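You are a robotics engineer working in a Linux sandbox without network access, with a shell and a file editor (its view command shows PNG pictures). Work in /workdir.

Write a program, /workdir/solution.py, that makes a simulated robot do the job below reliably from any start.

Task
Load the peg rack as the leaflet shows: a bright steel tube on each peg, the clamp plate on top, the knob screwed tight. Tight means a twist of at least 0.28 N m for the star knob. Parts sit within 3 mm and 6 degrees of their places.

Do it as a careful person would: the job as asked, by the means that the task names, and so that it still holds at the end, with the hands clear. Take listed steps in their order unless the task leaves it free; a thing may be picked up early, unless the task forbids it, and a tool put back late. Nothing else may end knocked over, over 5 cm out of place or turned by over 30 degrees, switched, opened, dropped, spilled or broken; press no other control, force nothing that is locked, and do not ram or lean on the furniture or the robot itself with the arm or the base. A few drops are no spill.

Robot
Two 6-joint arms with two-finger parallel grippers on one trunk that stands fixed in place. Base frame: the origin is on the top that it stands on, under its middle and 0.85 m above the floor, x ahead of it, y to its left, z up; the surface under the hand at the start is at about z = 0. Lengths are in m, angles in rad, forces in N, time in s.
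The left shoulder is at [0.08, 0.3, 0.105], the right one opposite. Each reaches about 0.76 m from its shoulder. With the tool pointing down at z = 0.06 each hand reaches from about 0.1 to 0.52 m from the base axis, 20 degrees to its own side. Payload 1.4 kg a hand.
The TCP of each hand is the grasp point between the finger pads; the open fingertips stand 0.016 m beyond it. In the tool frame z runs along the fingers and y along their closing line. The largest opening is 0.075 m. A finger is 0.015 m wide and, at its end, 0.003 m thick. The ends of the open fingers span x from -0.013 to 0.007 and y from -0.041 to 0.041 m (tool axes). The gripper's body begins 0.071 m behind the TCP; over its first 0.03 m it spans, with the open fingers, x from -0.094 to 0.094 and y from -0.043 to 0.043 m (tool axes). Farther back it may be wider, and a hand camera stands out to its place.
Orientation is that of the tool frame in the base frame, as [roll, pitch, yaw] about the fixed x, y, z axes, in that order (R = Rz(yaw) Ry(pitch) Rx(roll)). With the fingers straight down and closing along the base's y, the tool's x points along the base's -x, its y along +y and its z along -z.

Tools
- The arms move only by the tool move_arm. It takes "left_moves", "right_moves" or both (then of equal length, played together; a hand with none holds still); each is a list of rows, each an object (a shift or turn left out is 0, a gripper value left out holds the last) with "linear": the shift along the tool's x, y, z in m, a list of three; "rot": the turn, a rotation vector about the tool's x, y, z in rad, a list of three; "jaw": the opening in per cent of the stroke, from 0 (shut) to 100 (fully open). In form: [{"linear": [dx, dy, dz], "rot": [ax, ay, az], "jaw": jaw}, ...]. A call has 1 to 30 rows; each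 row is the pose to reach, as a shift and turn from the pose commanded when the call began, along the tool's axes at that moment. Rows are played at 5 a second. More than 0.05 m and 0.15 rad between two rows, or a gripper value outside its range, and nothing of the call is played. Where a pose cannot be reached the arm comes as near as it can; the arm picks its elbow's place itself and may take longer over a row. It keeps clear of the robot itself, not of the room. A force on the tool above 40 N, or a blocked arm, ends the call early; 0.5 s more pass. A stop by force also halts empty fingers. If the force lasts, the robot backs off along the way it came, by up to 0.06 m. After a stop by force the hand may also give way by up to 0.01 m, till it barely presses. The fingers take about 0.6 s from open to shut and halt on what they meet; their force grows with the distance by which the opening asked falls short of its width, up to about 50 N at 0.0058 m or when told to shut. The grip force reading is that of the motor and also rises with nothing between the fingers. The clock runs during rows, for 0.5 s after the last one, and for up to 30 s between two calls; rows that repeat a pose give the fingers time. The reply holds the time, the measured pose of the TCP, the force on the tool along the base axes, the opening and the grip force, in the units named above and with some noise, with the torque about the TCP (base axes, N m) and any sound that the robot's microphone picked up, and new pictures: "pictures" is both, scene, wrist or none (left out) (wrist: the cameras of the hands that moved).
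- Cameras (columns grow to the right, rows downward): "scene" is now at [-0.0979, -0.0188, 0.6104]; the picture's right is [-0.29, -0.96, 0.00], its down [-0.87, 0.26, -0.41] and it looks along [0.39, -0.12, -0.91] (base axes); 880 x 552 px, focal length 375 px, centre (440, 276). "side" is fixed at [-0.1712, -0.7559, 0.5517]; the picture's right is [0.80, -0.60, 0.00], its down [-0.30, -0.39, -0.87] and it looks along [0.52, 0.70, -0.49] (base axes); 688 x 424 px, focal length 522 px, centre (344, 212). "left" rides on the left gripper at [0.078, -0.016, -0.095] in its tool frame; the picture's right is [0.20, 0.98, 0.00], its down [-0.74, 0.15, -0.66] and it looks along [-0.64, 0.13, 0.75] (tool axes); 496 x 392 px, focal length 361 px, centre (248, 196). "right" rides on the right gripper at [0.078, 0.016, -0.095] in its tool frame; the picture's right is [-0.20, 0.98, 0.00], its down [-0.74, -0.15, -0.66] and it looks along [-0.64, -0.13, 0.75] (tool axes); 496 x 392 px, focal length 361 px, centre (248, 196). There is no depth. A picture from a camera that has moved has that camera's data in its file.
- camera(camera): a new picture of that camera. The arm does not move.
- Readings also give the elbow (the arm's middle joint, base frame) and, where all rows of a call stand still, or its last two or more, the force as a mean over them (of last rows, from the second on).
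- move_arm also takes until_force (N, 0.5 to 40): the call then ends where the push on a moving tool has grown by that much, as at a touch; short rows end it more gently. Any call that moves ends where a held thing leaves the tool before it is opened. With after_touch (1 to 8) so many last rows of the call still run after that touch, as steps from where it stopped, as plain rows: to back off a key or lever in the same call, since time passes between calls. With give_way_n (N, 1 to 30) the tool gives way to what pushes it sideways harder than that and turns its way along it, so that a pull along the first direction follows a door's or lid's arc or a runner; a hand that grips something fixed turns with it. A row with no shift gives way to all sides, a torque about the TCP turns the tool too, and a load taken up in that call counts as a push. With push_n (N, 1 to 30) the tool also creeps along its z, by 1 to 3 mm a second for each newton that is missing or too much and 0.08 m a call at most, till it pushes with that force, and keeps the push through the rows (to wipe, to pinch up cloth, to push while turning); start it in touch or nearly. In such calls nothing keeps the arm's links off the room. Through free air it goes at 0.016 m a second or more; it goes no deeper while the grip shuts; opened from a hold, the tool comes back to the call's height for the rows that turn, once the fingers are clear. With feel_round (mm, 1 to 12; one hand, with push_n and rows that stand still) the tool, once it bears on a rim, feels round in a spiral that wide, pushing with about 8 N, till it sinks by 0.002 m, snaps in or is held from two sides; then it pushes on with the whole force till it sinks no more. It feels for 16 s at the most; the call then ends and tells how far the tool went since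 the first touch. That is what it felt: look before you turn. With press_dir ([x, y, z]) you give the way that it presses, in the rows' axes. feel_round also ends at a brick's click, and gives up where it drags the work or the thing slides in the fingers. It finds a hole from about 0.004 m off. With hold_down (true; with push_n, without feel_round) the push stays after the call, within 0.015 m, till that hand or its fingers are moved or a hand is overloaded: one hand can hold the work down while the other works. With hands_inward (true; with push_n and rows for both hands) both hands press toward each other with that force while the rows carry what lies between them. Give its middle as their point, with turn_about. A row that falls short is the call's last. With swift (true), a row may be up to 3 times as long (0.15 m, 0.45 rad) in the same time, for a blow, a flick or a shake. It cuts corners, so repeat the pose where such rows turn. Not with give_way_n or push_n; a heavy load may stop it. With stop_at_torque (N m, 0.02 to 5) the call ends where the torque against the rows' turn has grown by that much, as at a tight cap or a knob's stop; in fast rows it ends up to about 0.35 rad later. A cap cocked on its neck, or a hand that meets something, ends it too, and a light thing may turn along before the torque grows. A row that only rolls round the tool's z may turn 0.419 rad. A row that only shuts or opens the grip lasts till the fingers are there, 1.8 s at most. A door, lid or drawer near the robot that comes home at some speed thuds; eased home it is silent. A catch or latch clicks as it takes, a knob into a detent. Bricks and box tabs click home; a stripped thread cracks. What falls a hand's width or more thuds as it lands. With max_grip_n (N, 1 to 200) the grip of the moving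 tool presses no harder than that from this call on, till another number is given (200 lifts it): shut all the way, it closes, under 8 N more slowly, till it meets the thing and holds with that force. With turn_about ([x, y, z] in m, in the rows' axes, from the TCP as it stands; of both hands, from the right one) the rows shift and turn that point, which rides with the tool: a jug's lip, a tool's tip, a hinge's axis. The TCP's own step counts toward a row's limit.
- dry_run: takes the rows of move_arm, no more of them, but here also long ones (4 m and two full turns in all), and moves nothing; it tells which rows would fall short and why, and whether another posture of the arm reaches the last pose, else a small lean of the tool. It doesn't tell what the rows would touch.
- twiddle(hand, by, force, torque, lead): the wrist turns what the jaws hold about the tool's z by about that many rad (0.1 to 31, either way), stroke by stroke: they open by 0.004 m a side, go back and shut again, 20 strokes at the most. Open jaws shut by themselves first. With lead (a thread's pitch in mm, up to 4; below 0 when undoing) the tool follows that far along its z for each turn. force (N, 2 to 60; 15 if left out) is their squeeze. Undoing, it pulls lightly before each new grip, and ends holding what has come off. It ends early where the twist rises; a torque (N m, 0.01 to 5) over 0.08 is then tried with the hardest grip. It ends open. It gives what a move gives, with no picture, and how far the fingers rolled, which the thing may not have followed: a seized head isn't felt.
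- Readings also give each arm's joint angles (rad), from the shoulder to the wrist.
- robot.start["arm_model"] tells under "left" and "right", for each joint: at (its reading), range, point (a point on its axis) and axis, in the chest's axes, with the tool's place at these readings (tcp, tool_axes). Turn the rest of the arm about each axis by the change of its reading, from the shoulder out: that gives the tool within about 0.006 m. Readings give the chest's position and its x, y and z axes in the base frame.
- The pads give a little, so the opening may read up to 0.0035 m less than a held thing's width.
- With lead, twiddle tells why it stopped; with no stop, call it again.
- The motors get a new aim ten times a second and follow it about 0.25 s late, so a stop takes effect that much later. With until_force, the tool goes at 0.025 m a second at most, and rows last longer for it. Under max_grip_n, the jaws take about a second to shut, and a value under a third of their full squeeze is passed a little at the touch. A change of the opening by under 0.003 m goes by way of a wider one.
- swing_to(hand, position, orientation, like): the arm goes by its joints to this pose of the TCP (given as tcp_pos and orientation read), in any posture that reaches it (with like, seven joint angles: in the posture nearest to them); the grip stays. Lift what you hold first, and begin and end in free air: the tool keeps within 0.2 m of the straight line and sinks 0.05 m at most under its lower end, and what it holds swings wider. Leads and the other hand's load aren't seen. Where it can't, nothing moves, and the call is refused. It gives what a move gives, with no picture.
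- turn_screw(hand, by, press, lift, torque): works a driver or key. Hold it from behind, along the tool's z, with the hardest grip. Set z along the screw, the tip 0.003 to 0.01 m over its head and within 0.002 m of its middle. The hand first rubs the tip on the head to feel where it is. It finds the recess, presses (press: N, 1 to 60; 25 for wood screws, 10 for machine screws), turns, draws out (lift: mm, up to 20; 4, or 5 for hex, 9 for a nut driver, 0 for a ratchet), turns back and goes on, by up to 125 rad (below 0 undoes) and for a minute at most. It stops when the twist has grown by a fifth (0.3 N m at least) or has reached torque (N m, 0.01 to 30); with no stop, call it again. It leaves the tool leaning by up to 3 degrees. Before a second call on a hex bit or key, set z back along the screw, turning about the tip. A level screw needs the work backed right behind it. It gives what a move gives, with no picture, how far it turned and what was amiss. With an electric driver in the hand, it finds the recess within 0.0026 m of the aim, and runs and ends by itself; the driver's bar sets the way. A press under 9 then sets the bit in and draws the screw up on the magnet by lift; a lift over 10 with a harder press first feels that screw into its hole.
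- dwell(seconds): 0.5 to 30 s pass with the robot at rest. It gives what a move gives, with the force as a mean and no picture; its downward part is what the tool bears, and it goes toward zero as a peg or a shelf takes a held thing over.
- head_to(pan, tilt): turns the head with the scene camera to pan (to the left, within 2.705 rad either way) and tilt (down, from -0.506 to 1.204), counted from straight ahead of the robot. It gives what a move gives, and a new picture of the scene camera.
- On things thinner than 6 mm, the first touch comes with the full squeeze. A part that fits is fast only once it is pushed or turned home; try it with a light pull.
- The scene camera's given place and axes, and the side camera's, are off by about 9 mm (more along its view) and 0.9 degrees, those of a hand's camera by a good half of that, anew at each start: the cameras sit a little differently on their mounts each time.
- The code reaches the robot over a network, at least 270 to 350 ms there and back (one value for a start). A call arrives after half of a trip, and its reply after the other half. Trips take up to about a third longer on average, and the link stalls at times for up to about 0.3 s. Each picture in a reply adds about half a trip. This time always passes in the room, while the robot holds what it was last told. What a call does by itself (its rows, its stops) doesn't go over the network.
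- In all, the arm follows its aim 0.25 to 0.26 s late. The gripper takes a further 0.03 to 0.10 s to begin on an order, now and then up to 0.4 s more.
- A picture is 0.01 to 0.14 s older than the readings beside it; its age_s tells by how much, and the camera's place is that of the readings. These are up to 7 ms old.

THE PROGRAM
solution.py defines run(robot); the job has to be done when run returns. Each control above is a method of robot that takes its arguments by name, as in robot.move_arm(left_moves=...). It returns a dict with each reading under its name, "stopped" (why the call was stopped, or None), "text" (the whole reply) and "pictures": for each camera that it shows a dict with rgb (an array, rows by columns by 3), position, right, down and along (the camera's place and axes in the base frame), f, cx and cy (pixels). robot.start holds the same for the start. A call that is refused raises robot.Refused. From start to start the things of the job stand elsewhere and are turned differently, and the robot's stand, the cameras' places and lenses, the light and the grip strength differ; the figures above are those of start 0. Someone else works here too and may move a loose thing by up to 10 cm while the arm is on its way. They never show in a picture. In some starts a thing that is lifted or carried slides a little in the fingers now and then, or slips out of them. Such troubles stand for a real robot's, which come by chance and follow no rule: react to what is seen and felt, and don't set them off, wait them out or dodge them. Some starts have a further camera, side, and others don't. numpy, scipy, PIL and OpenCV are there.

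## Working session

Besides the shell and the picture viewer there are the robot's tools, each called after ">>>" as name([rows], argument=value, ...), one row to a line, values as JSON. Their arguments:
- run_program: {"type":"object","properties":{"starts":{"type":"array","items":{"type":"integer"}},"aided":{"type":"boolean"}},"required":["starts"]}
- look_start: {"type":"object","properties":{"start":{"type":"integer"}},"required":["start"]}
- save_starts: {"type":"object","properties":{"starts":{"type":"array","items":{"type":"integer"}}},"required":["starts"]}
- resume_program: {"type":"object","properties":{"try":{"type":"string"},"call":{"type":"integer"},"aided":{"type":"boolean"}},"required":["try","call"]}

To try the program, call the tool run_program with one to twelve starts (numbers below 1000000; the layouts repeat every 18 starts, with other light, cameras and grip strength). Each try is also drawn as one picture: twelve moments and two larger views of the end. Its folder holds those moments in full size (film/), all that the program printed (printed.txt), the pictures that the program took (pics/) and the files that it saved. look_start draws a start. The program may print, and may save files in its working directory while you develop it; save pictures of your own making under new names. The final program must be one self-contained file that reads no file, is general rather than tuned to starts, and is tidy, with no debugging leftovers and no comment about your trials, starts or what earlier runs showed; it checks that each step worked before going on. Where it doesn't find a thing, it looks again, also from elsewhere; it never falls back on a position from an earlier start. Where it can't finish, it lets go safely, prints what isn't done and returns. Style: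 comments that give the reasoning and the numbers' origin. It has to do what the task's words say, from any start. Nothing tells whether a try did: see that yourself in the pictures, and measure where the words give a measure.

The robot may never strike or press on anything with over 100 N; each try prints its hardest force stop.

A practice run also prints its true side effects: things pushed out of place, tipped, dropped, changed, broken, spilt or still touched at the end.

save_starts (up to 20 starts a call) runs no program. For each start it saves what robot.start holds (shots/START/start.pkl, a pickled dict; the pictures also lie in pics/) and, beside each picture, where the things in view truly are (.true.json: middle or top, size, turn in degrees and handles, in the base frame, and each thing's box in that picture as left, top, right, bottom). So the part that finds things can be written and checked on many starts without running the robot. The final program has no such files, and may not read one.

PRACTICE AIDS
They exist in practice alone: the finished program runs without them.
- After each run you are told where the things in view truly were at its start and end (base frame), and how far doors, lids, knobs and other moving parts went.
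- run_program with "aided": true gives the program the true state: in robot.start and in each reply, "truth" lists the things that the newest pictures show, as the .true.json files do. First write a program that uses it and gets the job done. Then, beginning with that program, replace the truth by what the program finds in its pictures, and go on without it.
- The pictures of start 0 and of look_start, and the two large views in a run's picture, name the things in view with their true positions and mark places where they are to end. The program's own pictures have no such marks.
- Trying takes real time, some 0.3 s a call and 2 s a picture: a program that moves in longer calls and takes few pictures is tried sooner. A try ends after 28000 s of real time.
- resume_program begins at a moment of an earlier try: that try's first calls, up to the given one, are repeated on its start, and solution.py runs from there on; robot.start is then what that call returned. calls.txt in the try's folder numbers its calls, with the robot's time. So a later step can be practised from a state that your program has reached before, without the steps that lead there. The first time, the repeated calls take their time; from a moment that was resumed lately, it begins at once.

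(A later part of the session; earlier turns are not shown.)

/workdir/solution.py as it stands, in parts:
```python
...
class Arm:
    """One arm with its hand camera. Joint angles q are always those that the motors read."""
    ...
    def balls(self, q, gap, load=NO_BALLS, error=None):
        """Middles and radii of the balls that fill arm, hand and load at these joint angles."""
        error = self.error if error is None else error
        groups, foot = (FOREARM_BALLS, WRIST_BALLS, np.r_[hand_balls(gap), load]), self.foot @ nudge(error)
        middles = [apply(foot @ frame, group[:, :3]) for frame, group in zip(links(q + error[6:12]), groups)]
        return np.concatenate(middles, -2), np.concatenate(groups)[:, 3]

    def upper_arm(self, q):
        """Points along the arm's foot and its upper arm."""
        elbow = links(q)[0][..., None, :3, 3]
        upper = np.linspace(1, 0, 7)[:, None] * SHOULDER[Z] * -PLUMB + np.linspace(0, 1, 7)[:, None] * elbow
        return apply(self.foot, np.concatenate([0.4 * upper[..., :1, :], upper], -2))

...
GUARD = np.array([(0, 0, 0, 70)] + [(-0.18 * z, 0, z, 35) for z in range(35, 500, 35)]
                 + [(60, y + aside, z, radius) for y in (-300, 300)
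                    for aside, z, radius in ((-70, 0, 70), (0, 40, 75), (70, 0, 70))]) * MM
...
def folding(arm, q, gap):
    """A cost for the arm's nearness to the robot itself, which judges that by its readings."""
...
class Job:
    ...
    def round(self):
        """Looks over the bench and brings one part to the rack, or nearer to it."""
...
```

>>> resume_program(try="035_start678907", call=192)

```text
start 678907: the program ran to its end; ended at 587 s after 0 calls; force stops 0; side effects: none; picture: runs/038_start678907/film.png
truly, at the start (base frame, m): bright tube middle [0.381, 0.001, 0.03], turned -71.0 degrees; bright tube middle [0.293, 0.035, 0.042], turned 124.0 degrees; bright tube middle [0.142, -0.05, 0.03], turned 128.0 degrees; bright tube middle [0.148, 0.094, 0.016], turned -155.0 degrees; bright tube middle [0.413, 0.139, 0.03], turned 81.0 degrees; bright tube middle [0.224, 0.209, 0.03], turned 171.0 degrees; clamp plate middle [0.275, -0.3, 0.031], turned -70.0 degrees; star knob middle [0.139, -0.389, 0.016], turned -56.0 degrees; black cylinder middle [0.461, -0.236, 0.059], turned 58.0 degrees; loose back film margin middle [0.423, 0.401, 0.169], turned to -0.0 degrees (shut -100.0, open 100.0); black cylinder middle [0.41, -0.183, 0.059], turned 21.0 degrees; black cylinder middle [0.512, -0.181, 0.059], turned 95.0 degrees; emergency stop button middle [0.287, 0.436, 0.145], slid to 0.0 (shut 0.0, open 0.005); wooden dowel middle [0.323, 0.44, 0.049], turned -55.0 degrees; black cylinder middle [0.46, -0.13, 0.059], turned -16.0 degrees; teach pendant middle [0.379, 0.522, 0.101], turned -90.0 degrees
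truly, at the end (base frame, m): bright tube middle [0.274, -0.18, 0.052], turned -82.0 degrees; bright tube middle [0.318, -0.106, 0.052], turned 54.0 degrees; bright tube middle [0.232, -0.106, 0.052], turned 109.0 degrees; bright tube middle [0.318, -0.156, 0.052], turned 129.0 degrees; bright tube middle [0.232, -0.155, 0.052], turned 20.0 degrees; bright tube middle [0.274, -0.08, 0.052], turned -71.0 degrees; clamp plate middle [0.274, -0.13, 0.091], turned -31.0 degrees; star knob middle [0.139, -0.389, 0.016], turned -56.0 degrees; peg rack middle [0.275, -0.13, 0.069], turned -90.0 degrees; green kit board middle [0.275, -0.13, 0.006], turned -90.0 degrees; black cylinder middle [0.41, -0.183, 0.059], turned 21.0 degrees; black cylinder middle [0.461, -0.236, 0.059], turned 58.0 degrees; black cylinder middle [0.46, -0.13, 0.059], turned -16.0 degrees; black cylinder middle [0.512, -0.181, 0.059], turned 95.0 degrees
truly, parts that move: loose back film margin turns from -100 (shut) to 100 (open) degrees: -0 at the start, -0 to -0 on the way, -0 at the end; emergency stop button slides from 0 (shut) to 5 (open) mm: 0 at the start, 0 to 0 on the way, 0 at the end; loose front film margin turns from -100 (shut) to 100 (open) degrees: 0.1 at the start, 0.1 to 0.1 on the way, 0.1 at the end
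time_s: 586.4
right_tcp_pos: [0.1394, -0.3958, 0.0654]
right_orientation: [-3.126, 0.162, -2.885]
right_ft_force: [-0.9, -0.8, 2.9]
right_ft_torque: [0.03, -0.02, 0.06]
right_finger_gap: 0.0592
right_gripper_force: 0.0
right_joint angles: [-0.754, -0.6, 0.0, 2.461, 1.182, 1.442, -1.002]
right_elbow: [-0.0364, -0.2104, 0.3198]
right hand out of reach, approached as far as the arm can: row 5 (row 5: the arm would meet the robot's body; short by 0.005 m and 0.017 rad)
right joints allow a turn about the tool's z of: [0.349, 0.0]
```

```bash
cd /workdir && cp good/solution_034.py solution.py && md5sum solution.py
```

```text
d2654302e99b6c2ce47066c34921d71c  solution.py
```

```bash
cd /workdir && cat > /tmp/g.py <<'EOF'
import sys; sys.path.insert(0,'/workdir')
from solution import *
import solution as S, pickle, glob
np.set_printoptions(precision=3,suppress=True,linewidth=200)
class R: pass
r=R(); r.start=pickle.load(open('shots/13/start.pkl','rb'))
arm=Arm(r,'right')
for j,gap in (([0.548,-0.504,0,2.449,1.253,1.557,-0.901],.039),([-0.061,-0.518,0,2.421,1.3,1.564,0.916],.039),([-0.754,-0.6,0,2.461,1.182,1.442,-1.002],.059)):
    q=np.array([j[0],j[1],j[3],j[4],j[5]-np.pi/2,j[6]])
    m,rad=arm.balls(q,gap,error=np.zeros(18)); rad[-4:]-=.012
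    tr=norm(m[:,None]-GUARD[:,:3],axis=-1)-GUARD[:,3]-rad[:,None]
    ua=(norm(m[:,None]-arm.upper_arm(q)[1:],axis=-1)-.055-rad[:,None])[5:]
    i=np.unravel_index(tr.argmin(),tr.shape); k=np.unravel_index(ua.argmin(),ua.shape)
    print('fold',folding(arm,q,gap).round(2),'trunk',tr.min().round(4),i,'upper',ua.min().round(4),k,len(rad)-5)
EOF
python3 /tmp/g.py; sed -n 1,60p dev/selfc.py; grep -l "robot's body" runs/0{2,3}*/log.txt runs/0{2,3}*/printed.txt 2>/dev/null | head -20; grep -c "follow its rows" runs/0{2,3}*/printed.txt | grep -v ':0'
```

```text
fold 0.32 trunk 0.0086 (np.int64(7), np.int64(16)) upper 0.0164 (np.int64(21), np.int64(0)) 60
fold 0.3 trunk 0.009 (np.int64(29), np.int64(16)) upper 0.0168 (np.int64(43), np.int64(0)) 60
fold 0.09 trunk 0.0139 (np.int64(7), np.int64(15)) upper 0.0173 (np.int64(21), np.int64(0)) 60
import pickle,re,sys
sys.path.insert(0,'/workdir')
from solution import *
D=pickle.load(open('runs/021_start3/dry.pkl','rb'))
ok=[];bad=[]
for p,t in D:
    m=re.search(r"\(row (\d+): the arm would meet",t)
    if m: k=int(m.group(1))-1; bad.append(p[k]); ok+=list(p[12:max(k-1,12):3])
    elif 'every row' in t: ok+=list(p[14::5])
ok=np.array(ok);bad=np.array(bad)
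foot=shift(.06,.3)
def feats(q):
    groups=FOREARM_BALLS,WRIST_BALLS,hand_balls(.05)
    M=np.concatenate([apply(foot@f,g[:,:3]) for f,g in zip(links(q),groups)],-2);R=np.concatenate(groups)[:,3]
    def seg(a,b,sel=slice(None)):
        d=b-a; t=np.clip(((M-a)*d).sum(-1,keepdims=True)/(d*d).sum(-1,keepdims=True),0,1); g=(norm(M-a-t*d,axis=-1)-R)[:,sel]; return g.min(1),g.argmin(1)
    mast=seg(np.array([0,0,0.]),np.array([0,0,.7]))
    ft=seg(np.array([.06,.3,0.]),np.array([.06,.3,.105]))
    sh=(foot@turn(Z,q[:,0])@shift(*SHOULDER)); el=sh@turn(Y,q[:,1])@shift(z=UPPER_ARM)
    up=seg(sh[:,None,:3,3],el[:,None,:3,3],slice(3,None))
    return np.c_[mast[0],ft[0],up[0]],np.c_[mast[1],ft[1],up[1]+3]
Fo,Io=feats(ok);Fb,Ib=feats(bad)
print(len(ok),len(bad))
for k,n in enumerate(('mast','foot','upper')): print(n,'ok pct',np.percentile(Fo[:,k],[0,.3,1,3]).round(3))
o=np.argsort(-np.min(Fb-np.percentile(Fo,.3,axis=0),1))
for i in list(o[:16])+list(o[16::12]): print((Fb[i]*1000).round(),Ib[i],bad[i].round(2))
runs/020_start3/log.txt
runs/021_start3/log.txt
runs/024_start19/log.txt
runs/026_start43/log.txt
runs/026_start45/log.txt
runs/029_start102/log.txt
runs/029_start91/log.txt
runs/029_start99/log.txt
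runs/032_start3601/log.txt
runs/036_start123457/printed.txt
runs/037_start123457/printed.txt
runs/038_start678907/printed.txt
runs/020_start3/printed.txt:3
runs/024_start19/printed.txt:1
runs/024_start22/printed.txt:2
runs/026_start43/printed.txt:4
runs/026_start45/printed.txt:1
runs/028_start54/printed.txt:2
runs/028_start59/printed.txt:2
runs/028_start69/printed.txt:1
runs/029_start102/printed.txt:1
runs/029_start105/printed.txt:1
runs/029_start91/printed.txt:1
runs/029_start99/printed.txt:1
runs/032_start3601/printed.txt:1
runs/035_start123457/printed.txt:2
runs/035_start678907/printed.txt:1
```

```bash
cd /workdir && python3 - <<'EOF'
import cv2,numpy as np,glob,os
def sheet(items,name,n=6):
    ims=[]
    for f,t in items:
        im=cv2.imread(f)
        if 'scene' in f: im=im[60:420,200:656]
        im=cv2.resize(im,(248,196)); cv2.putText(im,t,(3,14),0,0.5,(0,255,255),1); ims.append(im)
    while len(ims)%n: ims.append(0*ims[0])
    cv2.imwrite(name,np.vstack([np.hstack(ims[i:i+n]) for i in range(0,len(ims),n)]))
sheet([(sorted(glob.glob(d+'/pics/*.png'))[-1],d.split('start')[1]) for d in sorted(glob.glob('runs/03[45]_*'))],'v/ends.png')
def rng(d,a,b): return [(f,d.split('start')[1]+' '+os.path.basename(f)[:-4]) for f in sorted(glob.glob(d+'/pics/*.png')) if a<=int(os.path.basename(f)[:3])<=b]
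sheet(rng('runs/034_start7210',160,235),'v/e7210.png')
sheet(rng('runs/035_start567899',158,228),'v/e567899.png')
EOF
cat runs/03[45]_*/printed.txt | grep Setback | sort | uniq -c; grep -l "not as it was seen" runs/03[45]_*/printed.txt | wc -l; grep -ho "at 0\.[0-9]* N m" runs/03[45]_*/printed.txt | sort | sed -n '1p;$p'; cmp solution.py runs/035_start7212/solution.py && cmp solution.py runs/034_start7200/solution.py && echo "final file = tried file"
```

```text
      1 Setback: the fingers are held up on their way round the star knob
      1 Setback: the left hand is held up
      3 Setback: the right arm was stopped: it does not follow its rows
      2 Setback: the right arm was stopped: stopped in row 4 (right hand): the held thing left the tool; the commanded pose is now the measured one
      1 Setback: the right hand is held up
      1 Setback: the star knob cannot be gripped as it lies
     10 Setback: the tube is not as it was seen
9
at 0.44 N m
at 0.61 N m
final file = tried file
```

View /workdir/v/ends.png

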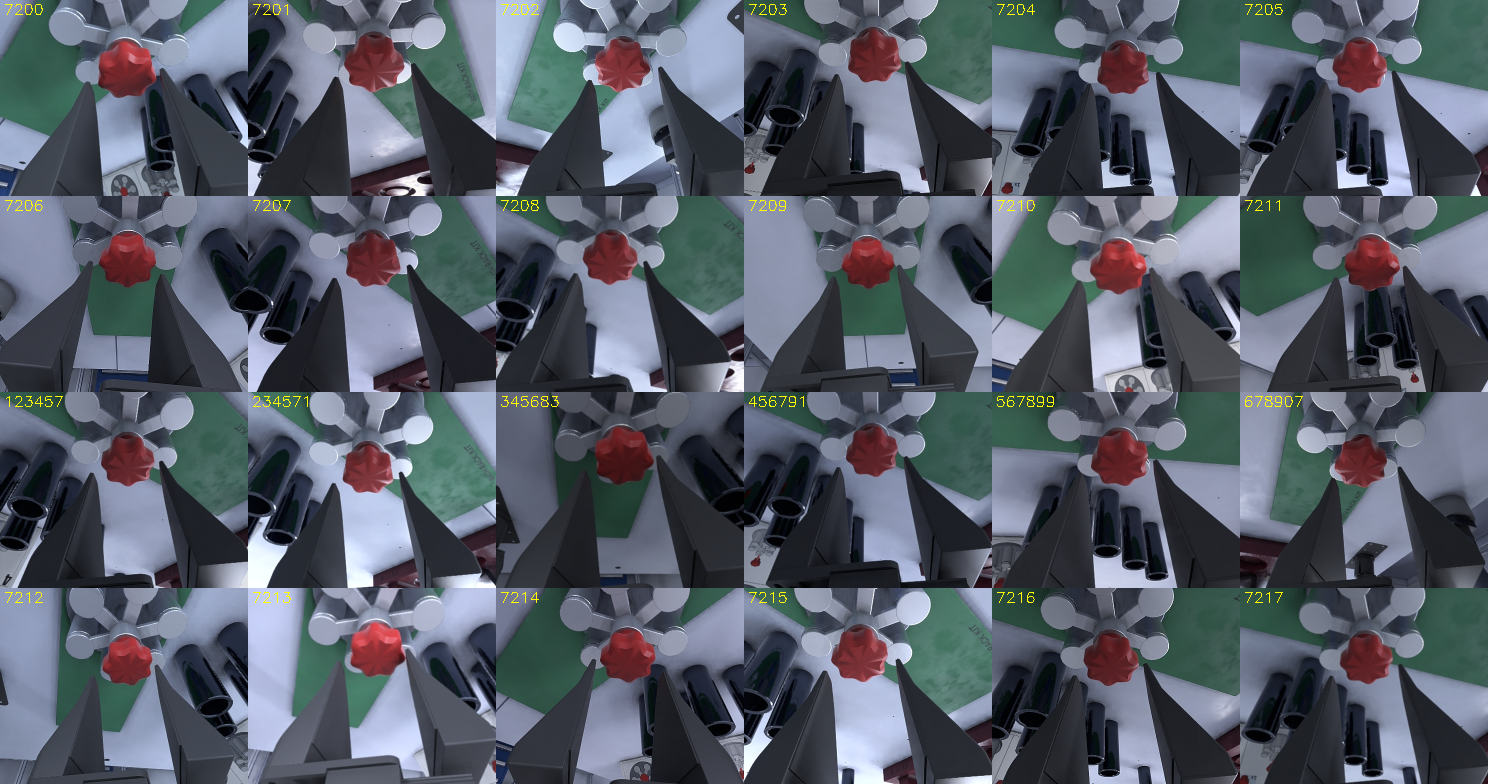

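View /workdir/v/e7210.png

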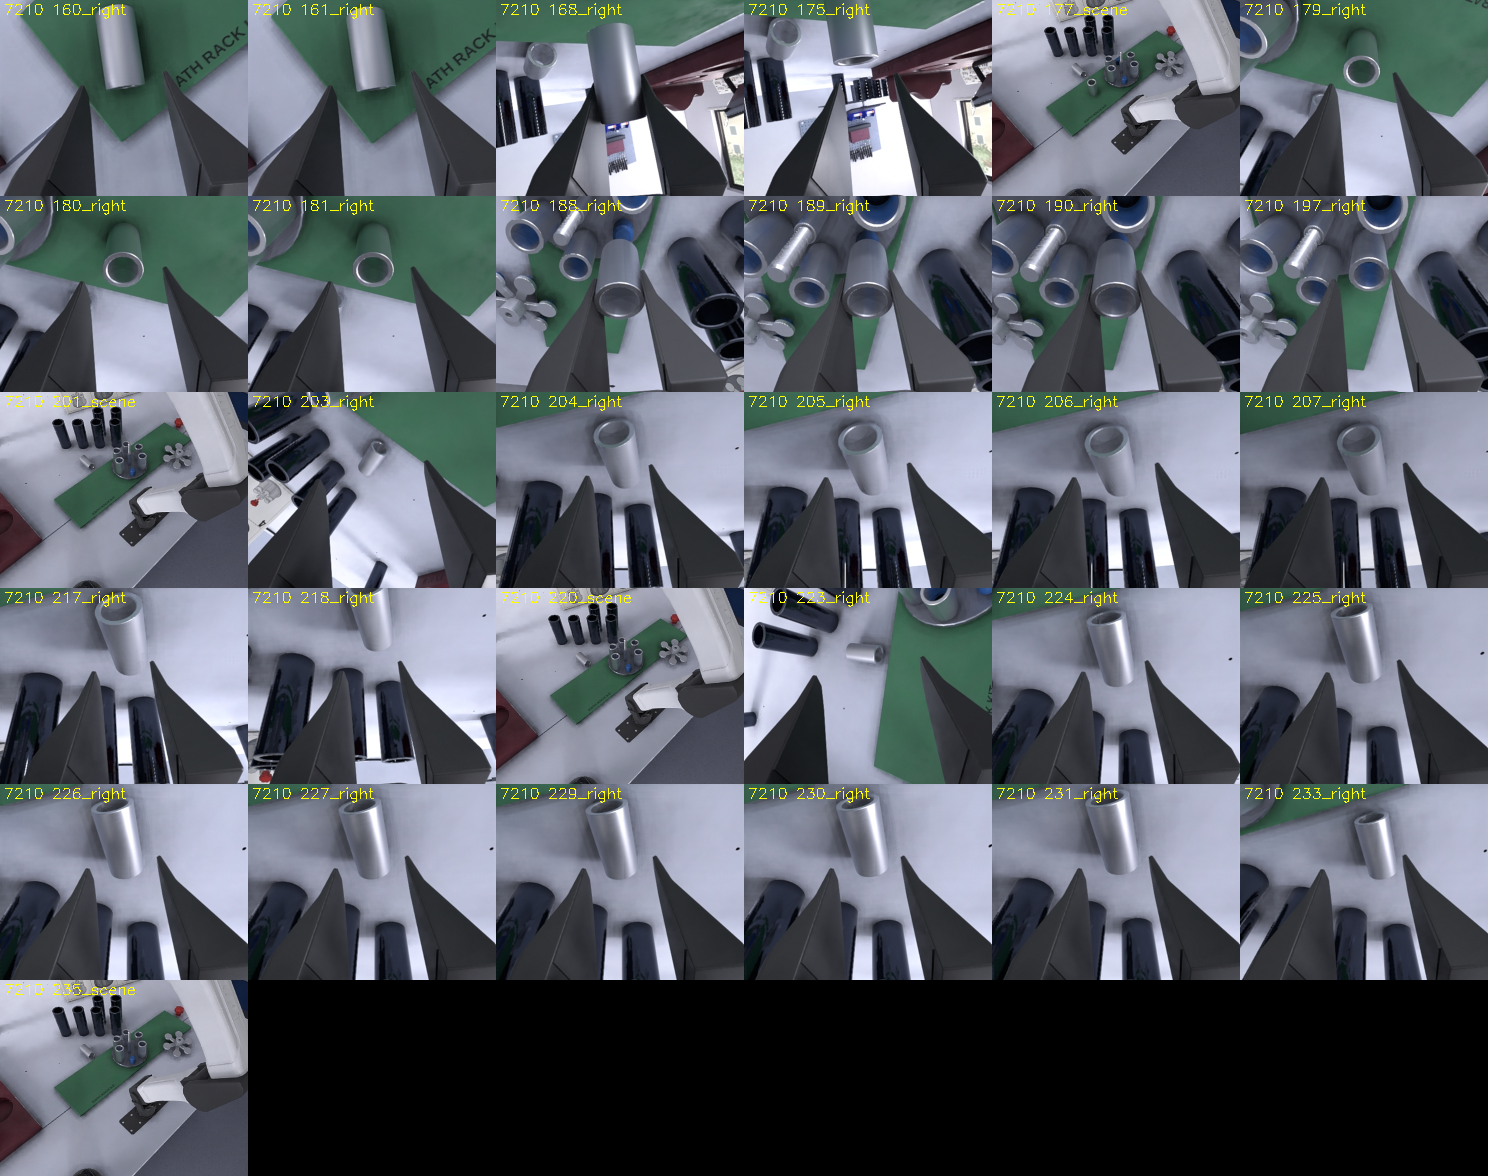

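View /workdir/v/e567899.png

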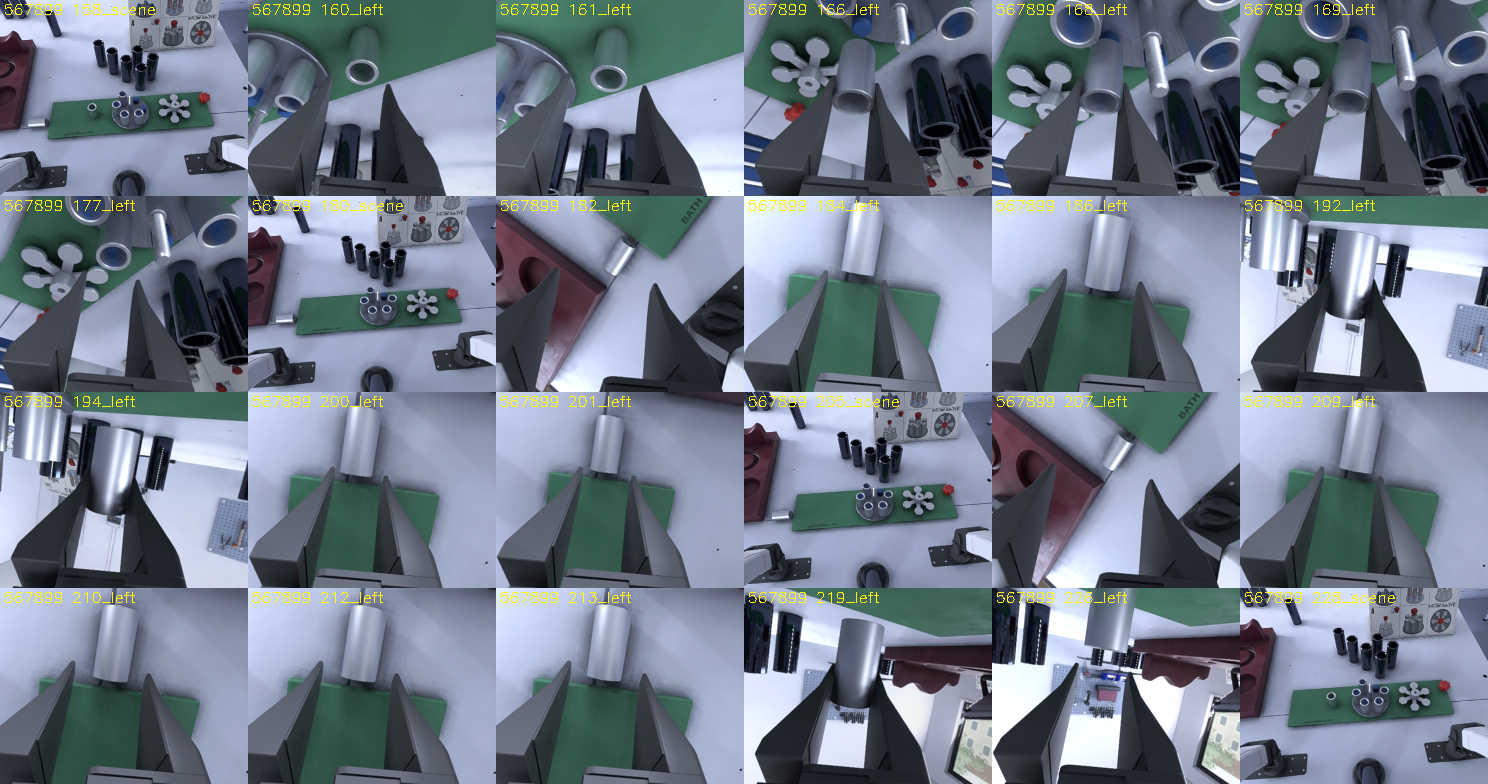

